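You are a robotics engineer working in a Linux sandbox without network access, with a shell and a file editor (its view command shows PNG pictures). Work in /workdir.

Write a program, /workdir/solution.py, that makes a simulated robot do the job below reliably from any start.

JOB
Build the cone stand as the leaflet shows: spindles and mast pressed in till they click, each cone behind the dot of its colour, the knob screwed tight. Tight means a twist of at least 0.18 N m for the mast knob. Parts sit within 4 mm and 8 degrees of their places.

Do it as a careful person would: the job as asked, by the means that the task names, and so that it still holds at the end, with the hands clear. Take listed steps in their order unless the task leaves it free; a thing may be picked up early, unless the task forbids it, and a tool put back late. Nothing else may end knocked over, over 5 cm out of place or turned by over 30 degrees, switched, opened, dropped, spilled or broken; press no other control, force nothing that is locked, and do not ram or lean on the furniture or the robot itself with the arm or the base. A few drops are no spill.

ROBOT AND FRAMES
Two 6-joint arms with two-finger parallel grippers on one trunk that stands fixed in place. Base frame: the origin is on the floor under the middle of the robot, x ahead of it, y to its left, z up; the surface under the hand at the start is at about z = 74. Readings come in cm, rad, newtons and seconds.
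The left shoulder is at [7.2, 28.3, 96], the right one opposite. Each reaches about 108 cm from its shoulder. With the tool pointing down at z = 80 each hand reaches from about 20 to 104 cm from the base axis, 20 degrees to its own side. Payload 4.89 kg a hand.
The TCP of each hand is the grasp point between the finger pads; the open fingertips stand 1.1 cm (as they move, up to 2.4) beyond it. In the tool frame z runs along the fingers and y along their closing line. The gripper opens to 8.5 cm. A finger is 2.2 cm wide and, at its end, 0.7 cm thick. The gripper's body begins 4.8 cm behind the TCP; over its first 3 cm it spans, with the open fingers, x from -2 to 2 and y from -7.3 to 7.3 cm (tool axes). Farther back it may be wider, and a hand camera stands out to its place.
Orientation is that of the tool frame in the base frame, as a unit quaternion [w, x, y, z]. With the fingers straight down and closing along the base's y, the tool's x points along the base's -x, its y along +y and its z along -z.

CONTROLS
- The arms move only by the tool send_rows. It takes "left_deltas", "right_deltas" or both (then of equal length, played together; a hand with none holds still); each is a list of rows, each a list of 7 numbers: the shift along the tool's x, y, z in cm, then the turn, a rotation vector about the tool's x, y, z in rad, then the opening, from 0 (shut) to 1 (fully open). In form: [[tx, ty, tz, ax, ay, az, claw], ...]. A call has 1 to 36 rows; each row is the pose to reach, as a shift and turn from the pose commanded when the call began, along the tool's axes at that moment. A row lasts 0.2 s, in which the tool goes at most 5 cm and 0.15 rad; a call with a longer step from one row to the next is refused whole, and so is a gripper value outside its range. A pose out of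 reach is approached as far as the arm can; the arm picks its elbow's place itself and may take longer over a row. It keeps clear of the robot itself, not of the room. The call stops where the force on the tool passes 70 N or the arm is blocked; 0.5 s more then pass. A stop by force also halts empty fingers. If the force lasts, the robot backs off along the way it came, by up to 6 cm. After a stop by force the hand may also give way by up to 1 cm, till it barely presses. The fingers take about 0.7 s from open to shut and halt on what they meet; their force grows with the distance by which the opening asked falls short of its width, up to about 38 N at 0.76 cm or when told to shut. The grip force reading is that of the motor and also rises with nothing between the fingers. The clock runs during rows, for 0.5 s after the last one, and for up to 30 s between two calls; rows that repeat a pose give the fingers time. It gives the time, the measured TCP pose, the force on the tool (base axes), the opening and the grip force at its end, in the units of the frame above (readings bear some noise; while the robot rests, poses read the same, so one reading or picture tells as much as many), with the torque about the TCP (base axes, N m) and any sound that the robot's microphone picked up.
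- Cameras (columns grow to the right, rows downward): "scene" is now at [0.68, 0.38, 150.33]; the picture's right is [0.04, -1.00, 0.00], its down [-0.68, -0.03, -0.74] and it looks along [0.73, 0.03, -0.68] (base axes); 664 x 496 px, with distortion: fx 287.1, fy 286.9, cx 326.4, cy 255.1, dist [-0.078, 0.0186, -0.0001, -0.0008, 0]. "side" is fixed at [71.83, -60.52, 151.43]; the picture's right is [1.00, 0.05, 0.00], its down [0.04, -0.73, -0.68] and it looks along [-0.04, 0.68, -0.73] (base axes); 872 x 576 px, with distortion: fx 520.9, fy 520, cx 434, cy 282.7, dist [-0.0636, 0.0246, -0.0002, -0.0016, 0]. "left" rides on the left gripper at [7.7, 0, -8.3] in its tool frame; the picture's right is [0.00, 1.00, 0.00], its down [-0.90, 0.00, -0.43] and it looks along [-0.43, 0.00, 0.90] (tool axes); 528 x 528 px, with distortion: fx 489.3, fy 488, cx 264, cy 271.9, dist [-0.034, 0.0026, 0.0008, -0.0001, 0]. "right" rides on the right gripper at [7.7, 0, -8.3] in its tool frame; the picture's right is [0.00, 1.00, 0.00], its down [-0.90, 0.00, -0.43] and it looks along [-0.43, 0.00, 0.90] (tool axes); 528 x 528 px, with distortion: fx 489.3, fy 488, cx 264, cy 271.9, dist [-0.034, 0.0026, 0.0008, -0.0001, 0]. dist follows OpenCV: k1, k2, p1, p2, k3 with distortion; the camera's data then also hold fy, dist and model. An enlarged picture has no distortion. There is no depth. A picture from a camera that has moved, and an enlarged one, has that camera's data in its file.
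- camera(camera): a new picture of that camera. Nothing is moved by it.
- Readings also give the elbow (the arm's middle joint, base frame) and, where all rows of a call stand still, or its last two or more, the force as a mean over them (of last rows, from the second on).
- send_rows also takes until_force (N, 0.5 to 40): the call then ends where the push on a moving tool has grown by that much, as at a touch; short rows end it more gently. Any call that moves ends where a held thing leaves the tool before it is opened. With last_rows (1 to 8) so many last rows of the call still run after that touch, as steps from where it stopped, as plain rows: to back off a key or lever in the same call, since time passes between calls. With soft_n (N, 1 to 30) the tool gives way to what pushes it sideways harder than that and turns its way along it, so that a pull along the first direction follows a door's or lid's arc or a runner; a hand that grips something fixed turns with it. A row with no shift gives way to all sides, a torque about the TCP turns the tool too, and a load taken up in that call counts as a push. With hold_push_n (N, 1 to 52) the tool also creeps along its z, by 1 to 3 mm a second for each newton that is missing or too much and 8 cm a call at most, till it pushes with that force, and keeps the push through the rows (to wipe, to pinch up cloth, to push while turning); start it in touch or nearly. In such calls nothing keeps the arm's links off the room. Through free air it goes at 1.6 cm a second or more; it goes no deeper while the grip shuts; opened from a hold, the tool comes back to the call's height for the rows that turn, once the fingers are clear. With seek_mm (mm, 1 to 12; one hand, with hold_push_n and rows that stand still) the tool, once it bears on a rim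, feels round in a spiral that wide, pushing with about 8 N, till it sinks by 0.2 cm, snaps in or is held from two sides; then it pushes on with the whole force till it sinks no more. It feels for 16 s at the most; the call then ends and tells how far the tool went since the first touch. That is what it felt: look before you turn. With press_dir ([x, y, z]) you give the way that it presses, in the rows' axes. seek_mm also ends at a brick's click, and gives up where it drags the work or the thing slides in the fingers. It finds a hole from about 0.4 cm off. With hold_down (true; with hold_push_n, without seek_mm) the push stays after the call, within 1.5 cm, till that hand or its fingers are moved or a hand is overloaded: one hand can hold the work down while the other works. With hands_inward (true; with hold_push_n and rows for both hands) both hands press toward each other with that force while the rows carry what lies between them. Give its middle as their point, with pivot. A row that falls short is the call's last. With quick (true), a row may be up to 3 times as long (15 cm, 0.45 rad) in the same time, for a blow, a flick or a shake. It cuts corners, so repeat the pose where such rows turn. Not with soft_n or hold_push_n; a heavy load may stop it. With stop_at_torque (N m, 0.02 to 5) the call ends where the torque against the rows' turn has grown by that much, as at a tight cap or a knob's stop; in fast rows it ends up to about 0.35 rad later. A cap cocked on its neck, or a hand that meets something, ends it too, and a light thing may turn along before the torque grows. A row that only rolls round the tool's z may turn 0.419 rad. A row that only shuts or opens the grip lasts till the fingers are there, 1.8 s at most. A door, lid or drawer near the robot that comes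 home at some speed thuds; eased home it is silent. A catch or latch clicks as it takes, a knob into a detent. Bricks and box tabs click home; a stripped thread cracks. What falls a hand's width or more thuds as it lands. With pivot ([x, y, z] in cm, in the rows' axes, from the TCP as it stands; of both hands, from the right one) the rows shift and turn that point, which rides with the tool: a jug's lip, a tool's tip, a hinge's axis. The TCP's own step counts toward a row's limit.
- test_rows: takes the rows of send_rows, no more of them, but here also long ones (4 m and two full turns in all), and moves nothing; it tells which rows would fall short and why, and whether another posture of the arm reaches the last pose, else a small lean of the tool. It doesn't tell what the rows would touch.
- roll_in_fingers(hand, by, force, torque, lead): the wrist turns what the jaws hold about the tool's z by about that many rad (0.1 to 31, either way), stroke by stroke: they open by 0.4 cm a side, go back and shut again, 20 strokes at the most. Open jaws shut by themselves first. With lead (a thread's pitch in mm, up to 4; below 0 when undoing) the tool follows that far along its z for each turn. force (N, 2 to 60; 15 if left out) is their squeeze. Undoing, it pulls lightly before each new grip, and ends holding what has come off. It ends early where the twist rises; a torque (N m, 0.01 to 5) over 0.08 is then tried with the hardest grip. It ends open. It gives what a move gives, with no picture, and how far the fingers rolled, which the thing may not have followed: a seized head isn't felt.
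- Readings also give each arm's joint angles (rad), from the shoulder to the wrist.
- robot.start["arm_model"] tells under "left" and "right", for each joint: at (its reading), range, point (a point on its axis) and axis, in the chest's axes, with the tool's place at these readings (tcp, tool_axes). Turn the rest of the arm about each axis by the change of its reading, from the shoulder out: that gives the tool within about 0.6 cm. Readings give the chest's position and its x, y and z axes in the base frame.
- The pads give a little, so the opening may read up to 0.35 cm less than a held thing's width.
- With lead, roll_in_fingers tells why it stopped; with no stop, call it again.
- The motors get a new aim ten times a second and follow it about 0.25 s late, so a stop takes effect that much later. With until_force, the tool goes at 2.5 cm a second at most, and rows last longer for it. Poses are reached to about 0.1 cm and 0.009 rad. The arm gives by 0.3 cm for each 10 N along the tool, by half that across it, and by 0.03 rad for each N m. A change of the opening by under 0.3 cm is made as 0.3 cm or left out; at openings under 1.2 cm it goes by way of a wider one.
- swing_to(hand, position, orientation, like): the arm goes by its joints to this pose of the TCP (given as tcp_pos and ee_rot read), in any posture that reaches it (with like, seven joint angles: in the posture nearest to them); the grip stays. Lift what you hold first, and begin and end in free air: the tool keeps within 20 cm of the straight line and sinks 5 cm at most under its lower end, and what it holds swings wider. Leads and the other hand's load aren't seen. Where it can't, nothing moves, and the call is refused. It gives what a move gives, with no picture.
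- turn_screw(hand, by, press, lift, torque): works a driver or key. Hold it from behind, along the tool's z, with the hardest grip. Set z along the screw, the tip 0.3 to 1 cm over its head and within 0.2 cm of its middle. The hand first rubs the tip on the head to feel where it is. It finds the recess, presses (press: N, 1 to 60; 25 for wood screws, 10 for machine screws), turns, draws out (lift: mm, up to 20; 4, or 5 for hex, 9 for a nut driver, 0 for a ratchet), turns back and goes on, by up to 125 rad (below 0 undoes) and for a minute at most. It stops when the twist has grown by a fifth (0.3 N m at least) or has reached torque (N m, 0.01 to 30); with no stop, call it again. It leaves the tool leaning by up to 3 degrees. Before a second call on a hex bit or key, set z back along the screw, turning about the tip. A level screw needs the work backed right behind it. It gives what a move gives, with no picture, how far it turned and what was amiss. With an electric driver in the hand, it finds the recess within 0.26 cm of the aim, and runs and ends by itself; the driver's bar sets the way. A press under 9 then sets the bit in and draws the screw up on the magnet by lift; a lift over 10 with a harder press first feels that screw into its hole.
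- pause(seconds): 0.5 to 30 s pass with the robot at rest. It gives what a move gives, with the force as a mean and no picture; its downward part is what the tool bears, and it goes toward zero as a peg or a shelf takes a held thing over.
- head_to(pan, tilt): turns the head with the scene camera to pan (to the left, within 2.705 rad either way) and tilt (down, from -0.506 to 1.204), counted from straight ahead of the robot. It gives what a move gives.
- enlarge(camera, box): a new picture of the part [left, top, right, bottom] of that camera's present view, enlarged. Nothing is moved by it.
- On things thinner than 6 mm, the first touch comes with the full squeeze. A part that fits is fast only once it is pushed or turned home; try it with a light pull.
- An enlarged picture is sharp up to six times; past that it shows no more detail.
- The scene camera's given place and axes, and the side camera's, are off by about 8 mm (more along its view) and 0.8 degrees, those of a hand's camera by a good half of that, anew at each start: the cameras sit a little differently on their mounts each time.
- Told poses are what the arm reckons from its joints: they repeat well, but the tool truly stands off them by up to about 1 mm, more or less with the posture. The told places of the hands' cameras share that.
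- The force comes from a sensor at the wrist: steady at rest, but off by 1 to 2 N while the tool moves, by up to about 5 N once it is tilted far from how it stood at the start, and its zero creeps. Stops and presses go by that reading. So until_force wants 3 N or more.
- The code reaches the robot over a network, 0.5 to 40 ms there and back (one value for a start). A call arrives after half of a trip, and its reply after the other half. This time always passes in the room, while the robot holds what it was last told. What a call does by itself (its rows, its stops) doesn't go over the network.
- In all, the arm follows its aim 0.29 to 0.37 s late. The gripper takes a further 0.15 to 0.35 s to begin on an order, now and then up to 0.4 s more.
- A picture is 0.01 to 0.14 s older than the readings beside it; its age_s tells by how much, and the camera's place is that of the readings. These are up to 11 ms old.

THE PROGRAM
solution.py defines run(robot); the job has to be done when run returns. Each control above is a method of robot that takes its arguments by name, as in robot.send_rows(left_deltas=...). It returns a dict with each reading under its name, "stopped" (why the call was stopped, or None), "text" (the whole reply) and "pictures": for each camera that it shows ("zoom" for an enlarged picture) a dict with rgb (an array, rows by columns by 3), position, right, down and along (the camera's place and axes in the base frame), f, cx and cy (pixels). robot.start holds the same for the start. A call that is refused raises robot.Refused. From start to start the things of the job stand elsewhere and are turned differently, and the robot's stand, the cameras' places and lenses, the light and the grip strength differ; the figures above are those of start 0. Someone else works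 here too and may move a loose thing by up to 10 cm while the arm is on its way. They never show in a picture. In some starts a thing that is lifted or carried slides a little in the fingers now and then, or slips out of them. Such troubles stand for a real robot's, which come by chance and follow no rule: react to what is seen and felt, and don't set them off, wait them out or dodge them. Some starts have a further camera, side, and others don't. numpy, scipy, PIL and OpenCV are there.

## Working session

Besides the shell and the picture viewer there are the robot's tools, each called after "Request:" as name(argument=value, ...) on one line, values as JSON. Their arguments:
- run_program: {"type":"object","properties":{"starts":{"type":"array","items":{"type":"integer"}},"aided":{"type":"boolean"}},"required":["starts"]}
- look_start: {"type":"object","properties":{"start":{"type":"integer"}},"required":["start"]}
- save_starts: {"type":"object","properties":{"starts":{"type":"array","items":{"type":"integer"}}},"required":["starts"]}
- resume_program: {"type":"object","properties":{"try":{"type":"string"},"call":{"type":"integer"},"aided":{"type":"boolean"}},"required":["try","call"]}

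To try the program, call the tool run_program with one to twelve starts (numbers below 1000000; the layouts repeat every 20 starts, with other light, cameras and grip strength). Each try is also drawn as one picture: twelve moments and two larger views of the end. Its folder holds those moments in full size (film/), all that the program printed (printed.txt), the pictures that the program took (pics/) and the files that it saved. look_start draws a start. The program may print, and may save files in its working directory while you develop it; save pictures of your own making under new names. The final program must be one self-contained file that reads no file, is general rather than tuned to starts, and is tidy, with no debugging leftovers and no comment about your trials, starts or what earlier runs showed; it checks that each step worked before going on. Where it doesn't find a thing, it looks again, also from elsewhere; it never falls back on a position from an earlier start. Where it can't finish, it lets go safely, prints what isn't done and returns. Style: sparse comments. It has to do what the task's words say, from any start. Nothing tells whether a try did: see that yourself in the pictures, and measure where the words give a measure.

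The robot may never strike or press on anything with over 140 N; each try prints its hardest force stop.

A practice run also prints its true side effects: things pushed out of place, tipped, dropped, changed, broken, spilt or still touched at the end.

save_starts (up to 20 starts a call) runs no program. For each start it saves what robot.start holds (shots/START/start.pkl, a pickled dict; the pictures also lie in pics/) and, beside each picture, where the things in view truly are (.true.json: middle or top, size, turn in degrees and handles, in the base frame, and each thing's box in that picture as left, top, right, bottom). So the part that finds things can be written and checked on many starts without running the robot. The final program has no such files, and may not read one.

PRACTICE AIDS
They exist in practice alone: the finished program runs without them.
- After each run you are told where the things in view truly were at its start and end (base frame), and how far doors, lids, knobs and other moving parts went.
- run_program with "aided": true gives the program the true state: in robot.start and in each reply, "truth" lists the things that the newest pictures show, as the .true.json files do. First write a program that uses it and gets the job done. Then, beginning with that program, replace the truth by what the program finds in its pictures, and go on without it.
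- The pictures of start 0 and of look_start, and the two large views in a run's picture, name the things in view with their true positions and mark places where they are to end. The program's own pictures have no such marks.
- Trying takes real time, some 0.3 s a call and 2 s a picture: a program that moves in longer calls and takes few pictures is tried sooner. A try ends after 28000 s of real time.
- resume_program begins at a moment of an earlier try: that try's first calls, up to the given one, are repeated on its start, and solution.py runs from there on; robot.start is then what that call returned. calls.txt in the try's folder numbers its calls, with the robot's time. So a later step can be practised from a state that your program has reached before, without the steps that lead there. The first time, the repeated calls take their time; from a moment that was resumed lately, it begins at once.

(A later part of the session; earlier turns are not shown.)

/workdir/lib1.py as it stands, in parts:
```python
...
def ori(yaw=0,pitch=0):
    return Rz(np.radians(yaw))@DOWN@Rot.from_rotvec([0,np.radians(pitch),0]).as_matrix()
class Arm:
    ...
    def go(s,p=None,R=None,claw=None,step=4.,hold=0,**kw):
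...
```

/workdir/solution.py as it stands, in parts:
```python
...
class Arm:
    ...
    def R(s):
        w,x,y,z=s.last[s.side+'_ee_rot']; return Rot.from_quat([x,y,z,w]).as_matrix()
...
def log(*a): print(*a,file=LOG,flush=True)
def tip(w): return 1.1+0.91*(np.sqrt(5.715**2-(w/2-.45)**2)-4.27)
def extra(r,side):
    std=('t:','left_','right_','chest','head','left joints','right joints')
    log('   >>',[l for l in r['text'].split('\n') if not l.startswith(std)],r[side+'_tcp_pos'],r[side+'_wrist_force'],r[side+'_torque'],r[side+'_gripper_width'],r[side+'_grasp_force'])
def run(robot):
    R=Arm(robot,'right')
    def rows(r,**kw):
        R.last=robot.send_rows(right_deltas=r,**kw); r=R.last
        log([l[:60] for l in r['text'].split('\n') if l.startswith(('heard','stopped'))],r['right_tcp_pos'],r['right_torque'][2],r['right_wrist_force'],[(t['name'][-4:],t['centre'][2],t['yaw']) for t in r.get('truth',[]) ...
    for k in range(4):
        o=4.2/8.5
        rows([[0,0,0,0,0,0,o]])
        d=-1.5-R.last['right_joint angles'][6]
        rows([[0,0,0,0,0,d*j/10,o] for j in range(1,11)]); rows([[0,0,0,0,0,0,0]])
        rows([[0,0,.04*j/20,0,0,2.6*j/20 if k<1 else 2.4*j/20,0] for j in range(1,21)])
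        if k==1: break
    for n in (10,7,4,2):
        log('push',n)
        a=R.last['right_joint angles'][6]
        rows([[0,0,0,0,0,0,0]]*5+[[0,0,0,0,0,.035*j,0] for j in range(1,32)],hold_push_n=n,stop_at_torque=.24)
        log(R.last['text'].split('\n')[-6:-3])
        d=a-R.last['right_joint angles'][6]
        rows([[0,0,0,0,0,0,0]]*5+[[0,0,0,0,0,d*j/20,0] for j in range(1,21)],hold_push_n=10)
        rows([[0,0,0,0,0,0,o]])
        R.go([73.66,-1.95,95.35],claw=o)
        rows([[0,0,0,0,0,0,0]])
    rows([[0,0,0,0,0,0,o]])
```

```bash
cd /workdir; d=$(ls -d runs/010*); cat $d/log.txt | sed "s/[(),']//g" | cut -c1-160 | grep -B1 -A1 "^right go"; grep -v "^right go" runs/006_start7/log.txt | grep -A3 "80.48" | head -5 | cut -c1-200;  grep -A3 "88.93" runs/006_start7/log.txt | cut -c1-200
```

```text
[] [73.7 -1.98 95.24] 0.01 [0.1 -1.1 -0.3] [base 76.8 -78.0 uide 91.7 -77.0 mast 84.7 -76.0 knob 93.6 -80.0] 0.909
right go [73.66 -1.95 95.35] -> [73.6  -1.86 94.87] aerr [-0.0132 -0.0025  0.0101] F [-0.5 -0.7 0.0] w 4.21 None [] 1.6s t 283.7
[] [73.59 -1.87 94.87] 0.02 [-1.0 -0.8 0.0] [base 76.8 -78.0 uide 91.7 -77.0 mast 84.7 -76.0 knob 93.6 -80.0] 0.904
--
[heard: snap] [73.57 -1.88 94.85] 0.01 [-0.1 -0.6 0.2] [base 76.8 -78.0 uide 91.7 -76.0 mast 84.6 -76.0 knob 93.6 -80.0] 0.902
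right go [73.66 -1.95 95.35] -> [73.66 -1.99 94.84] aerr [-0.      0.0001  0.0082] F [-0.2 -0.1 0.0] w 4.24 None [] 1.5s t 294.9
[] [73.68 -1.96 94.87] 0.0 [1.0 1.0 1.0] [base 76.8 -78.0 uide 91.7 -76.0 mast 84.6 -76.0 knob 93.6 -80.0] 0.894
--
[] [73.69 -1.94 94.87] 0.01 [0.2 0.3 0.1] [base 76.8 -78.0 uide 91.7 -76.0 mast 84.6 -76.0 knob 93.6 -80.0] 0.892
right go [73.66 -1.95 95.35] -> [73.67 -1.95 94.78] aerr [-0.      0.0001  0.0102] F [-0.6 -1.0 -0.5] w 4.24 None [] 1.4s t 307.3
[] [73.67 -1.95 94.79] 0.0 [-0.8 -0.7 -0.1] [base 76.8 -78.0 uide 91.7 -76.0 mast 84.6 -76.0 knob 93.6 -80.0] 0.883
--
[heard: snap] [73.67 -1.96 94.77] -0.01 [-1.0 -0.3 -0.1] [base 76.8 -78.0 uide 91.7 -78.0 mast 84.6 -76.0 knob 93.6 -82.0] 0.895
right go [73.66 -1.95 95.35] -> [73.71 -1.97 94.87] aerr [-0.004  -0.0071  0.0127] F [-0.8 -0.5 -0.5] w 4.24 None [] 1.4s t 319.7
[] [73.72 -1.96 94.89] 0.01 [-0.3 -0.3 0.8] [base 76.8 -78.0 uide 91.7 -78.0 mast 84.6 -76.0 knob 93.6 -82.0] 0.876
   >> [] [67.03, 4.36, 80.48] [-0.3, 2.5, 21.9] [0.02, 0.12, -0.03] 1.19 29.1
    in [('spindle', [67.0, 4.3, 78.5], -81.0, 0)]
left go [67.03  4.36 80.48] -> [67.03  4.37 80.48] aerr [0. 0. 0.] F [0.3, -0.1, 0.2] w 2.16 None [] 1.9s t 27.4
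   >> [] [67.03, 4.37, 80.48] [0.3, -0.1, 0.2] [0.01, 0.05, -0.01] 2.16 0.1
left go [67.03  4.37 94.  ] -> [66.94  4.38 92.92] aerr [ 0.0006 -0.006   0.    ] F [0.0, -0.1, -0.5] w 2.16 None [] 1.8s t 29.0
right go [73.72 -1.94 88.91] -> [73.72 -1.95 88.93] aerr [-0.0002  0.002   0.    ] F [-0.1, -0.3, 0.2] w 2.4 None [] 2.6s t 75.8
   >> [] [73.72, -1.95, 88.93] [-0.1, -0.3, 0.2] [0.06, 0.0, 0.01] 2.4 0.1
right go [ 73.72  -1.95 104.  ] -> [ 73.69  -1.84 102.44] aerr [-0.0049 -0.0106  0.    ] F [0.1, -0.7, 0.2] w 2.4 None [] 2.4s t 77.4
    left it [('cone stand base', [69.8, -2.7, 76.8], -78.0, 0), ('square mast', [73.6, -2.0, 84.7], -78.0, 0)]
right go [ 73.69  -1.84 102.  ] -> [ 73.69  -1.85 101.97] aerr [0. 0. 0.] F [-0.1, -0.9, -0.3] w 2.4 None [] 0.7s t 78.2
```

```bash
cd /workdir
python3 - <<'E'
s=open('solution.py').read()
i=s.index("    for k in range(4):")
s=s[:i]+'''    o=4.2/8.5
    t=time.time()
    R.last=robot.roll_in_fingers(hand='right',by=12,force=6,torque=0.04,lead=1.0); extra(R.last,'right'); log(time.time()-t)
    rows([[0,0,0,0,0,0,o]])
    d=-R.last['right_joint angles'][6]
    rows([[0,0,0,0,0,d*j/10,o] for j in range(1,11)]); rows([[0,0,0,0,0,0,0]])
    for n in (9,6,3):
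        log('push',n)
        rows([[0,0,0,0,0,0,0]]*5,hold_push_n=n,hold_down=True)
        a=R.last['right_joint angles'][6]
        for i in range(9):
            rows([[0,0,0,0,0,.025*j,0] for j in (1,2,3)],hold_push_n=n,hold_down=True)
            if R.last['right_torque'][2]>.23: break
        d=a-R.last['right_joint angles'][6]
        if n>3: rows([[0,0,0,0,0,0,0]]*3+[[0,0,0,0,0,d*j/10,0] for j in range(1,11)],hold_push_n=9,hold_down=True)
    rows([[0,0,0,0,0,0,o]])
'''
open('solution.py','w').write(s)
E
```

```text
(no output)
```

Request:
resume_program(try="runs/006_start7", call=96, aided=true)

```text
start 7: the program ran to its end; ended at 336 s after 37 calls; force stops 0; side effects: none; picture: runs/011_start7/film.png
truly, at the start (base frame, cm): cone stand base middle [69.8, -2.7, 76.8], turned -78.0 degrees; felt pad middle [58.3, 16.9, 76.8], turned -92.0 degrees; cone holder middle [64.2, 37.8, 75.5], turned 90.0 degrees; felt pad middle [66.8, 16.6, 76.8], turned -92.0 degrees; cone holder middle [67.0, 24.6, 77.2], turned -92.0 degrees; felt pad middle [75.3, 16.3, 76.8], turned -92.0 degrees; cone holder middle [50.3, 19.6, 75.5], turned 48.0 degrees; embroidery cone middle [69.9, -21.8, 79.0], turned -92.0 degrees; embroidery cone middle [78.7, -22.1, 79.0], turned -92.0 degrees; embroidery cone middle [61.1, -21.6, 79.0], turned -92.0 degrees; thread guide middle [69.5, -37.5, 75.9], turned -2.0 degrees; spindle middle [58.7, 30.6, 78.6], turned -92.0 degrees; spindle middle [67.2, 30.4, 78.6], turned -92.0 degrees; spindle middle [75.7, 30.1, 78.6], turned -92.0 degrees; square mast middle [79.7, -29.4, 83.8], turned -92.0 degrees; mast knob middle [60.7, -30.9, 75.6], turned -92.0 degrees
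truly, at the end (base frame, cm): cone stand base middle [69.8, -2.7, 76.8], turned -78.0 degrees; felt pad middle [67.0, 4.4, 75.9], turned -32.0 degrees; cone holder middle [64.2, 37.8, 75.5], turned 90.0 degrees; felt pad middle [66.8, 16.6, 76.8], turned -92.0 degrees; cone holder middle [67.0, 24.6, 77.2], turned -92.0 degrees; felt pad middle [75.3, 16.3, 76.8], turned -92.0 degrees; cone holder middle [50.3, 19.6, 75.5], turned 48.0 degrees; embroidery cone middle [69.9, -21.8, 79.0], turned -92.0 degrees; embroidery cone middle [78.7, -22.1, 79.0], turned -92.0 degrees; embroidery cone middle [61.1, -21.6, 79.0], turned -92.0 degrees; thread guide middle [71.2, -2.4, 91.7], turned -80.0 degrees; spindle middle [67.0, 4.3, 78.5], turned -81.0 degrees; spindle middle [67.2, 30.4, 78.6], turned -92.0 degrees; spindle middle [75.7, 30.1, 78.6], turned -92.0 degrees; square mast middle [73.6, -2.0, 84.7], turned -78.0 degrees; mast knob middle [73.6, -2.0, 93.6], turned -92.0 degrees
```

```bash
cd /workdir; d=$(ls -d runs/011*); cat $d/log.txt | sed "s/[(),']//g; s/base 76.8//; s/uide 91.7//" | cut -c1-220 | grep -v "^right go"
```

```text
   >> [fingers rolled: 4.573 strokes: 4 stopped: the twist at the wrist rose to the torque asked for] [73.62 -1.93 95.35] [-0.3 -0.5 0.0] [0.08 -0.05 0.0] 4.0 0.0
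67.84474611282349
[] [73.62 -1.93 95.35] 0.0 [-0.3 -0.4 -0.1] [ -78.0  -78.0 mast 84.7 -78.0 knob 93.6 -69.0] -0.26
[] [73.62 -1.94 95.39] 0.0 [-0.7 -0.5 0.0] [ -78.0  -78.0 mast 84.7 -78.0 knob 93.6 -69.0] -0.005
[] [73.61 -1.94 95.39] -0.01 [-1.0 0.0 0.7] [ -78.0  -78.0 mast 84.7 -78.0 knob 93.6 -69.0] -0.005
push 9
[] [73.63 -1.91 95.38] 0.01 [-2.4 -1.1 9.6] [ -78.0  -78.0 mast 84.7 -78.0 knob 93.6 -69.0] -0.005
[] [73.62 -1.91 95.37] 0.06 [-2.1 -1.6 9.0] [ -78.0  -78.0 mast 84.7 -78.0 knob 93.6 -73.0] 0.068
[] [73.62 -1.91 95.36] 0.06 [-2.6 -2.3 8.9] [ -78.0  -78.0 mast 84.7 -78.0 knob 93.6 -78.0] 0.147
[] [73.64 -1.9 95.35] 0.11 [-1.7 -0.8 9.1] [ -78.0  -78.0 mast 84.7 -78.0 knob 93.6 -82.0] 0.218
[] [73.63 -1.9 95.34] 0.1 [-2.1 -1.8 9.9] [ -78.0  -78.0 mast 84.7 -78.0 knob 93.6 -86.0] 0.295
[] [73.64 -1.89 95.33] 0.13 [-1.2 -1.3 7.9] [ -78.0  -78.0 mast 84.7 -78.0 knob 93.6 -89.0] 0.365
[] [73.65 -1.9 95.27] 0.09 [-2.1 -1.7 8.9] [ -78.0  -78.0 mast 84.7 -78.0 knob 93.6 -90.0] 0.445
[] [73.64 -1.89 95.26] 0.07 [-2.0 -2.0 8.6] [ -78.0  -78.0 mast 84.7 -78.0 knob 93.6 -94.0] 0.518
[] [73.65 -1.89 95.26] 0.07 [-2.2 -2.6 9.8] [ -78.0  -78.0 mast 84.7 -78.0 knob 93.6 -98.0] 0.597
[] [73.64 -1.89 95.26] 0.06 [-2.3 -1.2 9.0] [ -78.0  -78.0 mast 84.7 -78.0 knob 93.6 -102.0] 0.667
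[] [73.62 -1.89 95.25] -0.04 [0.2 -1.6 8.6] [ -78.0  -78.0 mast 84.7 -78.0 knob 93.6 -64.0] 0.002
push 6
[] [73.62 -1.9 95.25] -0.03 [0.5 -1.2 5.3] [ -78.0  -78.0 mast 84.7 -78.0 knob 93.6 -64.0] 0.0
[] [73.63 -1.91 95.25] 0.03 [-1.2 -1.3 5.6] [ -78.0  -78.0 mast 84.7 -78.0 knob 93.6 -68.0] 0.073
[] [73.61 -1.91 95.24] 0.04 [0.2 -0.7 5.7] [ -78.0  -78.0 mast 84.7 -78.0 knob 93.6 -72.0] 0.148
[] [73.62 -1.9 95.24] 0.07 [-0.3 -0.6 5.4] [ -78.0  -78.0 mast 84.7 -78.0 knob 93.6 -76.0] 0.223
[] [73.64 -1.9 95.23] 0.1 [-1.1 -1.3 5.4] [ -78.0  -78.0 mast 84.7 -78.0 knob 93.6 -79.0] 0.297
[] [73.61 -1.89 95.23] 0.07 [0.6 -1.7 5.3] [ -78.0  -78.0 mast 84.7 -78.0 knob 93.6 -83.0] 0.37
[] [73.64 -1.89 95.23] 0.1 [-1.3 -1.9 5.4] [ -78.0  -78.0 mast 84.7 -78.0 knob 93.6 -88.0] 0.445
[] [73.64 -1.9 95.23] 0.08 [-1.5 -2.5 5.5] [ -78.0  -78.0 mast 84.7 -78.0 knob 93.6 -92.0] 0.524
[] [73.6 -1.9 95.23] 0.18 [0.0 -1.0 7.0] [ -78.0  -78.0 mast 84.7 -78.0 knob 93.6 -95.0] 0.597
[] [73.57 -1.87 95.26] 0.24 [-3.1 -2.1 7.4] [ -78.0  -78.0 mast 84.7 -78.0 knob 93.6 -95.0] 0.665
[] [73.61 -1.92 95.26] -0.03 [-1.9 -1.7 10.0] [ -78.0  -78.0 mast 84.7 -78.0 knob 93.6 -59.0] 0.016
push 3
[] [73.6 -1.92 95.27] -0.03 [-0.7 -0.9 3.2] [ -78.0  -78.0 mast 84.7 -78.0 knob 93.6 -59.0] 0.014
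[] [73.58 -1.91 95.27] 0.02 [-0.4 0.1 3.0] [ -78.0  -78.0 mast 84.7 -78.0 knob 93.6 -63.0] 0.082
[] [73.58 -1.91 95.27] 0.04 [-0.1 -0.3 3.0] [ -78.0  -78.0 mast 84.7 -78.0 knob 93.6 -67.0] 0.159
[] [73.58 -1.9 95.26] 0.05 [-0.1 -0.6 2.5] [ -78.0  -79.0 mast 84.7 -78.0 knob 93.6 -71.0] 0.236
[] [73.57 -1.89 95.26] 0.06 [-0.8 -1.2 3.0] [ -78.0  -79.0 mast 84.7 -78.0 knob 93.6 -75.0] 0.305
[] [73.58 -1.88 95.26] 0.07 [-0.2 -0.7 2.5] [ -78.0  -79.0 mast 84.7 -78.0 knob 93.6 -79.0] 0.384
[] [73.58 -1.88 95.26] 0.08 [-1.0 -1.1 1.9] [ -78.0  -79.0 mast 84.7 -78.0 knob 93.6 -83.0] 0.456
[] [73.58 -1.88 95.26] 0.09 [-0.9 -1.8 2.6] [ -78.0  -80.0 mast 84.7 -78.0 knob 93.6 -87.0] 0.529
[] [73.56 -1.89 95.27] 0.2 [-0.2 1.0 4.8] [ -78.0  -80.0 mast 84.7 -78.0 knob 93.6 -91.0] 0.604
[] [73.52 -1.89 95.27] 0.36 [-3.6 0.9 2.9] [ -78.0  -80.0 mast 84.7 -78.0 knob 93.6 -92.0] 0.67
[] [73.63 -1.9 95.11] -0.02 [-0.1 -0.2 0.4] [ -78.0  -80.0 mast 84.7 -78.0 knob 93.6 -92.0] 0.689
```

```bash
cd /workdir
cat lib1.py > solution.py; cat >> solution.py <<'E'
def run(robot):
    log(time.time())
    L=Arm(robot,'left'); R=Arm(robot,'right')
    T0=robot.start['truth']
    def T(n): return [t for t in T0 if t['name'].endswith(n)]
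    def zoom(cam,P,half):
        c=robot.start['pictures'][cam]; H,W=c['rgb'].shape[:2]
        d=np.array(P)-c['position']; z=d@c['along']
        u=c['cx']+c['f']*(d@c['right'])/z; v=c['cy']+c['f']*(d@c['down'])/z; h=c['f']*half/z
        return robot.enlarge(camera=cam,box=[int(max(0,u-h)),int(max(0,v-h)),int(min(W,u+h)),int(min(H,v+h))])
    L.go([52,24,100],ori(-90),claw=1,hold=1)
    for n,dz,w,yaw in (('mast',15-2.2,1.4,0),('cone',6,4.7,0),('knob',.6,2.7,0)):
        t=T(n)[-1]; P=t['centre']; z=t['foot_top_z'][0]+dz+tip(w)
        R.go([P[0],P[1],102],ori(yaw),claw=(w+2)/8.5); R.go([P[0],P[1],z],ori(yaw),hold=1); R.go(claw=0); R.go([P[0],P[1],102],ori(yaw))
        R.go([52,-8,102],ori(0)); 
        L.go([52,14,100] if n!='knob' else [52,12,94],ori(-90,-60 if n!='knob' else -80),hold=1)
        L.zoom([52,-8,102-dz-2+(3 if n=='cone' else 0)],6 if n=='cone' else 3)
        if n=='knob':
            robot.camera(camera='left'); L.go([52,22,98],ori(-90,-80),hold=1);robot.camera(camera='left')
            R.go(R=ori(90)); robot.camera(camera='left'); R.go(R=ori(0))
        L.go([52,24,100],ori(-90))
        R.go([P[0],P[1],102],ori(yaw));R.go([P[0],P[1],z+5],ori(yaw)); R.go([P[0],P[1],z],ori(yaw),until_force=5); R.go(claw=(w+2)/8.5); R.go([P[0],P[1],102],ori(yaw))
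    R.go([52,-24,100],ori(90),claw=1)
    t=T('spindle')[0]; P=t['centre']; z=80.2+tip(1.2)
    L.go([P[0],P[1],95],ori(),claw=.4); L.go([P[0],P[1],z],hold=1); L.go(claw=0); L.go([P[0],P[1],100]); L.go([52,8,100],ori())
    R.go([52,-12,98],ori(90,-65),hold=1); R.zoom([52,8,93],2.5)
    R.go([52,-24,100],ori(90)); L.go([52,0,100],ori(90),claw=0)
    log(time.time())
E
```

```text
(no output)
```

Request:
run_program(starts=[7,16], aided=true)

```text
start 7: the program ran to its end; ended at 100 s after 60 calls; force stops 0; side effects: stand spindle0 is still touched; picture: runs/012_start7/film.png
truly, at the start (base frame, cm): cone stand base middle [69.8, -2.7, 76.8], turned -78.0 degrees; felt pad middle [58.3, 16.9, 76.8], turned -92.0 degrees; cone holder middle [64.2, 37.8, 75.5], turned 90.0 degrees; felt pad middle [66.8, 16.6, 76.8], turned -92.0 degrees; cone holder middle [67.0, 24.6, 77.2], turned -92.0 degrees; felt pad middle [75.3, 16.3, 76.8], turned -92.0 degrees; cone holder middle [50.3, 19.6, 75.5], turned 48.0 degrees; embroidery cone middle [69.9, -21.8, 79.0], turned -92.0 degrees; embroidery cone middle [78.7, -22.1, 79.0], turned -92.0 degrees; embroidery cone middle [61.1, -21.6, 79.0], turned -92.0 degrees; thread guide middle [69.5, -37.5, 75.9], turned -2.0 degrees; spindle middle [58.7, 30.6, 78.6], turned -92.0 degrees; spindle middle [67.2, 30.4, 78.6], turned -92.0 degrees; spindle middle [75.7, 30.1, 78.6], turned -92.0 degrees; square mast middle [79.7, -29.4, 83.8], turned -92.0 degrees; mast knob middle [60.7, -30.9, 75.6], turned -92.0 degrees
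truly, at the end (base frame, cm): cone stand base middle [69.8, -2.7, 76.8], turned -78.0 degrees; felt pad middle [58.3, 16.9, 76.8], turned -92.0 degrees; cone holder middle [64.2, 37.8, 75.5], turned 90.0 degrees; felt pad middle [66.8, 16.6, 76.8], turned -92.0 degrees; cone holder middle [67.0, 24.6, 77.2], turned -92.0 degrees; felt pad middle [75.3, 16.3, 76.8], turned -92.0 degrees; cone holder middle [50.3, 19.6, 75.5], turned 48.0 degrees; embroidery cone middle [69.9, -21.8, 79.0], turned -92.0 degrees; embroidery cone middle [78.7, -22.1, 79.0], turned -92.0 degrees; embroidery cone middle [61.2, -21.5, 79.0], turned -91.0 degrees; thread guide middle [69.5, -37.5, 75.9], turned -2.0 degrees; spindle middle [52.1, 0.0, 96.0], turned -1.0 degrees; spindle middle [67.2, 30.4, 78.6], turned -92.0 degrees; spindle middle [75.7, 30.1, 78.6], turned -92.0 degrees; square mast middle [79.7, -29.4, 83.8], turned -90.0 degrees; mast knob middle [60.7, -30.8, 75.6], turned -92.0 degrees

start 16: the program ran to its end; ended at 103 s after 60 calls; force stops 0; side effects: stand spindle0 is still touched; picture: runs/012_start16/film.png
truly, at the start (base frame, cm): cone stand base middle [65.4, 0.4, 76.8], turned -81.0 degrees; felt pad middle [54.9, 20.8, 76.8], turned -96.0 degrees; cone holder middle [81.3, 29.2, 75.3], turned -116.0 degrees; felt pad middle [63.4, 20.0, 76.8], turned -96.0 degrees; cone holder middle [64.2, 27.9, 77.2], turned -96.0 degrees; felt pad middle [71.9, 19.1, 76.8], turned -96.0 degrees; cone holder middle [61.2, 40.5, 75.3], turned 154.0 degrees; embroidery cone middle [61.1, -18.9, 79.0], turned -91.0 degrees; embroidery cone middle [69.9, -19.1, 79.0], turned -91.0 degrees; embroidery cone middle [52.3, -18.7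, 79.0], turned -91.0 degrees; thread guide middle [60.8, -34.6, 75.9], turned -1.0 degrees; spindle middle [56.3, 34.6, 78.6], turned -96.0 degrees; spindle middle [64.8, 33.7, 78.6], turned -96.0 degrees; spindle middle [73.2, 32.9, 78.6], turned -96.0 degrees; square mast middle [70.9, -26.4, 83.8], turned -91.0 degrees; mast knob middle [51.9, -28.0, 75.6], turned -91.0 degrees
truly, at the end (base frame, cm): cone stand base middle [65.4, 0.4, 76.8], turned -81.0 degrees; felt pad middle [54.9, 20.8, 76.8], turned -96.0 degrees; cone holder middle [81.3, 29.2, 75.3], turned -116.0 degrees; felt pad middle [63.4, 20.0, 76.8], turned -96.0 degrees; cone holder middle [64.2, 27.9, 77.2], turned -96.0 degrees; felt pad middle [71.9, 19.1, 76.8], turned -96.0 degrees; cone holder middle [61.2, 40.5, 75.3], turned 154.0 degrees; embroidery cone middle [61.1, -18.9, 79.0], turned -91.0 degrees; embroidery cone middle [69.9, -19.1, 79.0], turned -91.0 degrees; embroidery cone middle [52.4, -18.7, 79.0], turned -91.0 degrees; thread guide middle [60.8, -34.6, 75.9], turned -1.0 degrees; spindle middle [52.1, 0.1, 96.0], turned -6.0 degrees; spindle middle [64.8, 33.7, 78.6], turned -96.0 degrees; spindle middle [73.2, 32.9, 78.6], turned -96.0 degrees; square mast middle [70.9, -26.4, 83.8], turned -90.0 degrees; mast knob middle [52.0, -28.0, 75.6], turned -102.0 degrees
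```

```bash
cd /workdir; for d in runs/012*; do head -1 $d/log.txt; tail -1 $d/log.txt; done; ls runs/012_start7/pics/*.png | xargs -n1 basename | tr '\n' ' '
```

```text
1798282780.8694005
1798282948.117066
1798282780.3181984
1798282943.1406457
000_left.png 000_right.png 000_scene.png 000_side.png 010_left.png 011_zoom.png 028_left.png 029_zoom.png 046_left.png 047_zoom.png 048_left.png 050_left.png 052_left.png 072_right.png 073_zoom.png 
```

```bash
cd /workdir && ls runs/012_start7/pics | head -50 && cat lib1.py && cat solution.py
```

```text
000_left.json
000_left.png
000_right.json
000_right.png
000_scene.json
000_scene.png
000_side.json
000_side.png
010_left.json
010_left.png
011_zoom.json
011_zoom.png
028_left.json
028_left.png
029_zoom.json
029_zoom.png
046_left.json
046_left.png
047_zoom.json
047_zoom.png
048_left.json
048_left.png
050_left.json
050_left.png
052_left.json
052_left.png
072_right.json
072_right.png
073_zoom.json
073_zoom.png
import numpy as np, time, pickle
from scipy.spatial.transform import Rotation as Rot
DOWN=np.array([[-1.,0,0],[0,1,0],[0,0,-1]])
def Rz(a): return Rot.from_rotvec([0,0,a]).as_matrix()
def ori(yaw=0,pitch=0):
    return Rz(np.radians(yaw))@DOWN@Rot.from_rotvec([0,np.radians(pitch),0]).as_matrix()
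class Arm:
    def __init__(s,robot,side):
        s.r=robot; s.side=side; s.last=robot.start; s.claw=min(1,robot.start[side+'_gripper_width']/8.5)
    @property
    def p(s): return np.array(s.last[s.side+'_tcp_pos'],float)
    @property
    def R(s):
        w,x,y,z=s.last[s.side+'_ee_rot']; return Rot.from_quat([x,y,z,w]).as_matrix()
    def go(s,p=None,R=None,claw=None,step=4.,hold=0,**kw):
        p=s.p if p is None else np.array(p,float); R=s.R if R is None else R
        if claw is not None: s.claw=claw
        d=s.R.T@(p-s.p); a=Rot.from_matrix(s.R.T@R).as_rotvec()
        n=max(1,int(np.ceil(max(np.linalg.norm(d)/step,np.linalg.norm(a)/0.14))))
        rows=[[*map(float,d*k/n),*map(float,a*k/n),s.claw] for k in range(1,n+1)]
        rows+=[rows[-1]]*hold
        t=time.time()
        s.last=s.r.send_rows(**{s.side+'_deltas':rows},**kw)
        log(s.side,'go',np.round(p,2),'->',s.p,'aerr',np.round(Rot.from_matrix(s.R.T@R).as_rotvec(),4),'F',s.last[s.side+'_wrist_force'],'w',s.last[s.side+'_gripper_width'],s.last['stopped'],list(s.last.get('pictures',{})),'%.1fs'%(time.time()-t),'t',s.last['t'])
        return s.last
    def zoom(s,P,half):
        c=s.r.camera(camera=s.side)['pictures'][s.side]
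        d=np.array(P)-c['position']; z=d@c['along']
        u=c['cx']+c['f']*(d@c['right'])/z; v=c['cy']+c['f']*(d@c['down'])/z; h=c['f']*half/z
        return s.r.enlarge(camera=s.side,box=[int(max(0,u-h)),int(max(0,v-h)),int(min(528,u+h)),int(min(528,v+h))])
LOG=open('log.txt','w')
def log(*a): print(*a,file=LOG,flush=True)
def tip(w): return 1.1+0.91*(np.sqrt(5.715**2-(w/2-.45)**2)-4.27)
def extra(r,side):
    std=('t:','left_','right_','chest','head','left joints','right joints')
    log('   >>',[l for l in r['text'].split('\n') if not l.startswith(std)],r[side+'_tcp_pos'],r[side+'_wrist_force'],r[side+'_torque'],r[side+'_gripper_width'],r[side+'_grasp_force'])
import numpy as np, time, pickle
from scipy.spatial.transform import Rotation as Rot
DOWN=np.array([[-1.,0,0],[0,1,0],[0,0,-1]])
def Rz(a): return Rot.from_rotvec([0,0,a]).as_matrix()
def ori(yaw=0,pitch=0):
    return Rz(np.radians(yaw))@DOWN@Rot.from_rotvec([0,np.radians(pitch),0]).as_matrix()
class Arm:
    def __init__(s,robot,side):
        s.r=robot; s.side=side; s.last=robot.start; s.claw=min(1,robot.start[side+'_gripper_width']/8.5)
    @property
    def p(s): return np.array(s.last[s.side+'_tcp_pos'],float)
    @property
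    def R(s):
        w,x,y,z=s.last[s.side+'_ee_rot']; return Rot.from_quat([x,y,z,w]).as_matrix()
    def go(s,p=None,R=None,claw=None,step=4.,hold=0,**kw):
        p=s.p if p is None else np.array(p,float); R=s.R if R is None else R
        if claw is not None: s.claw=claw
        d=s.R.T@(p-s.p); a=Rot.from_matrix(s.R.T@R).as_rotvec()
        n=max(1,int(np.ceil(max(np.linalg.norm(d)/step,np.linalg.norm(a)/0.14))))
        rows=[[*map(float,d*k/n),*map(float,a*k/n),s.claw] for k in range(1,n+1)]
        rows+=[rows[-1]]*hold
        t=time.time()
        s.last=s.r.send_rows(**{s.side+'_deltas':rows},**kw)
        log(s.side,'go',np.round(p,2),'->',s.p,'aerr',np.round(Rot.from_matrix(s.R.T@R).as_rotvec(),4),'F',s.last[s.side+'_wrist_force'],'w',s.last[s.side+'_gripper_width'],s.last['stopped'],list(s.last.get('pictures',{})),'%.1fs'%(time.time()-t),'t',s.last['t'])
        return s.last
    def zoom(s,P,half):
        c=s.r.camera(camera=s.side)['pictures'][s.side]
        d=np.array(P)-c['position']; z=d@c['along']
        u=c['cx']+c['f']*(d@c['right'])/z; v=c['cy']+c['f']*(d@c['down'])/z; h=c['f']*half/z
        return s.r.enlarge(camera=s.side,box=[int(max(0,u-h)),int(max(0,v-h)),int(min(528,u+h)),int(min(528,v+h))])
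LOG=open('log.txt','w')
def log(*a): print(*a,file=LOG,flush=True)
def tip(w): return 1.1+0.91*(np.sqrt(5.715**2-(w/2-.45)**2)-4.27)
def extra(r,side):
    std=('t:','left_','right_','chest','head','left joints','right joints')
    log('   >>',[l for l in r['text'].split('\n') if not l.startswith(std)],r[side+'_tcp_pos'],r[side+'_wrist_force'],r[side+'_torque'],r[side+'_gripper_width'],r[side+'_grasp_force'])
def run(robot):
    log(time.time())
    L=Arm(robot,'left'); R=Arm(robot,'right')
    T0=robot.start['truth']
    def T(n): return [t for t in T0 if t['name'].endswith(n)]
    def zoom(cam,P,half):
        c=robot.start['pictures'][cam]; H,W=c['rgb'].shape[:2]
        d=np.array(P)-c['position']; z=d@c['along']
        u=c['cx']+c['f']*(d@c['right'])/z; v=c['cy']+c['f']*(d@c['down'])/z; h=c['f']*half/z
        return robot.enlarge(camera=cam,box=[int(max(0,u-h)),int(max(0,v-h)),int(min(W,u+h)),int(min(H,v+h))])
    L.go([52,24,100],ori(-90),claw=1,hold=1)
    for n,dz,w,yaw in (('mast',15-2.2,1.4,0),('cone',6,4.7,0),('knob',.6,2.7,0)):
        t=T(n)[-1]; P=t['centre']; z=t['foot_top_z'][0]+dz+tip(w)
        R.go([P[0],P[1],102],ori(yaw),claw=(w+2)/8.5); R.go([P[0],P[1],z],ori(yaw),hold=1); R.go(claw=0); R.go([P[0],P[1],102],ori(yaw))
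        R.go([52,-8,102],ori(0)); 
        L.go([52,14,100] if n!='knob' else [52,12,94],ori(-90,-60 if n!='knob' else -80),hold=1)
        L.zoom([52,-8,102-dz-2+(3 if n=='cone' else 0)],6 if n=='cone' else 3)
        if n=='knob':
            robot.camera(camera='left'); L.go([52,22,98],ori(-90,-80),hold=1);robot.camera(camera='left')
            R.go(R=ori(90)); robot.camera(camera='left'); R.go(R=ori(0))
        L.go([52,24,100],ori(-90))
        R.go([P[0],P[1],102],ori(yaw));R.go([P[0],P[1],z+5],ori(yaw)); R.go([P[0],P[1],z],ori(yaw),until_force=5); R.go(claw=(w+2)/8.5); R.go([P[0],P[1],102],ori(yaw))
    R.go([52,-24,100],ori(90),claw=1)
    t=T('spindle')[0]; P=t['centre']; z=80.2+tip(1.2)
    L.go([P[0],P[1],95],ori(),claw=.4); L.go([P[0],P[1],z],hold=1); L.go(claw=0); L.go([P[0],P[1],100]); L.go([52,8,100],ori())
    R.go([52,-12,98],ori(90,-65),hold=1); R.zoom([52,8,93],2.5)
    R.go([52,-24,100],ori(90)); L.go([52,0,100],ori(90),claw=0)
    log(time.time())
```

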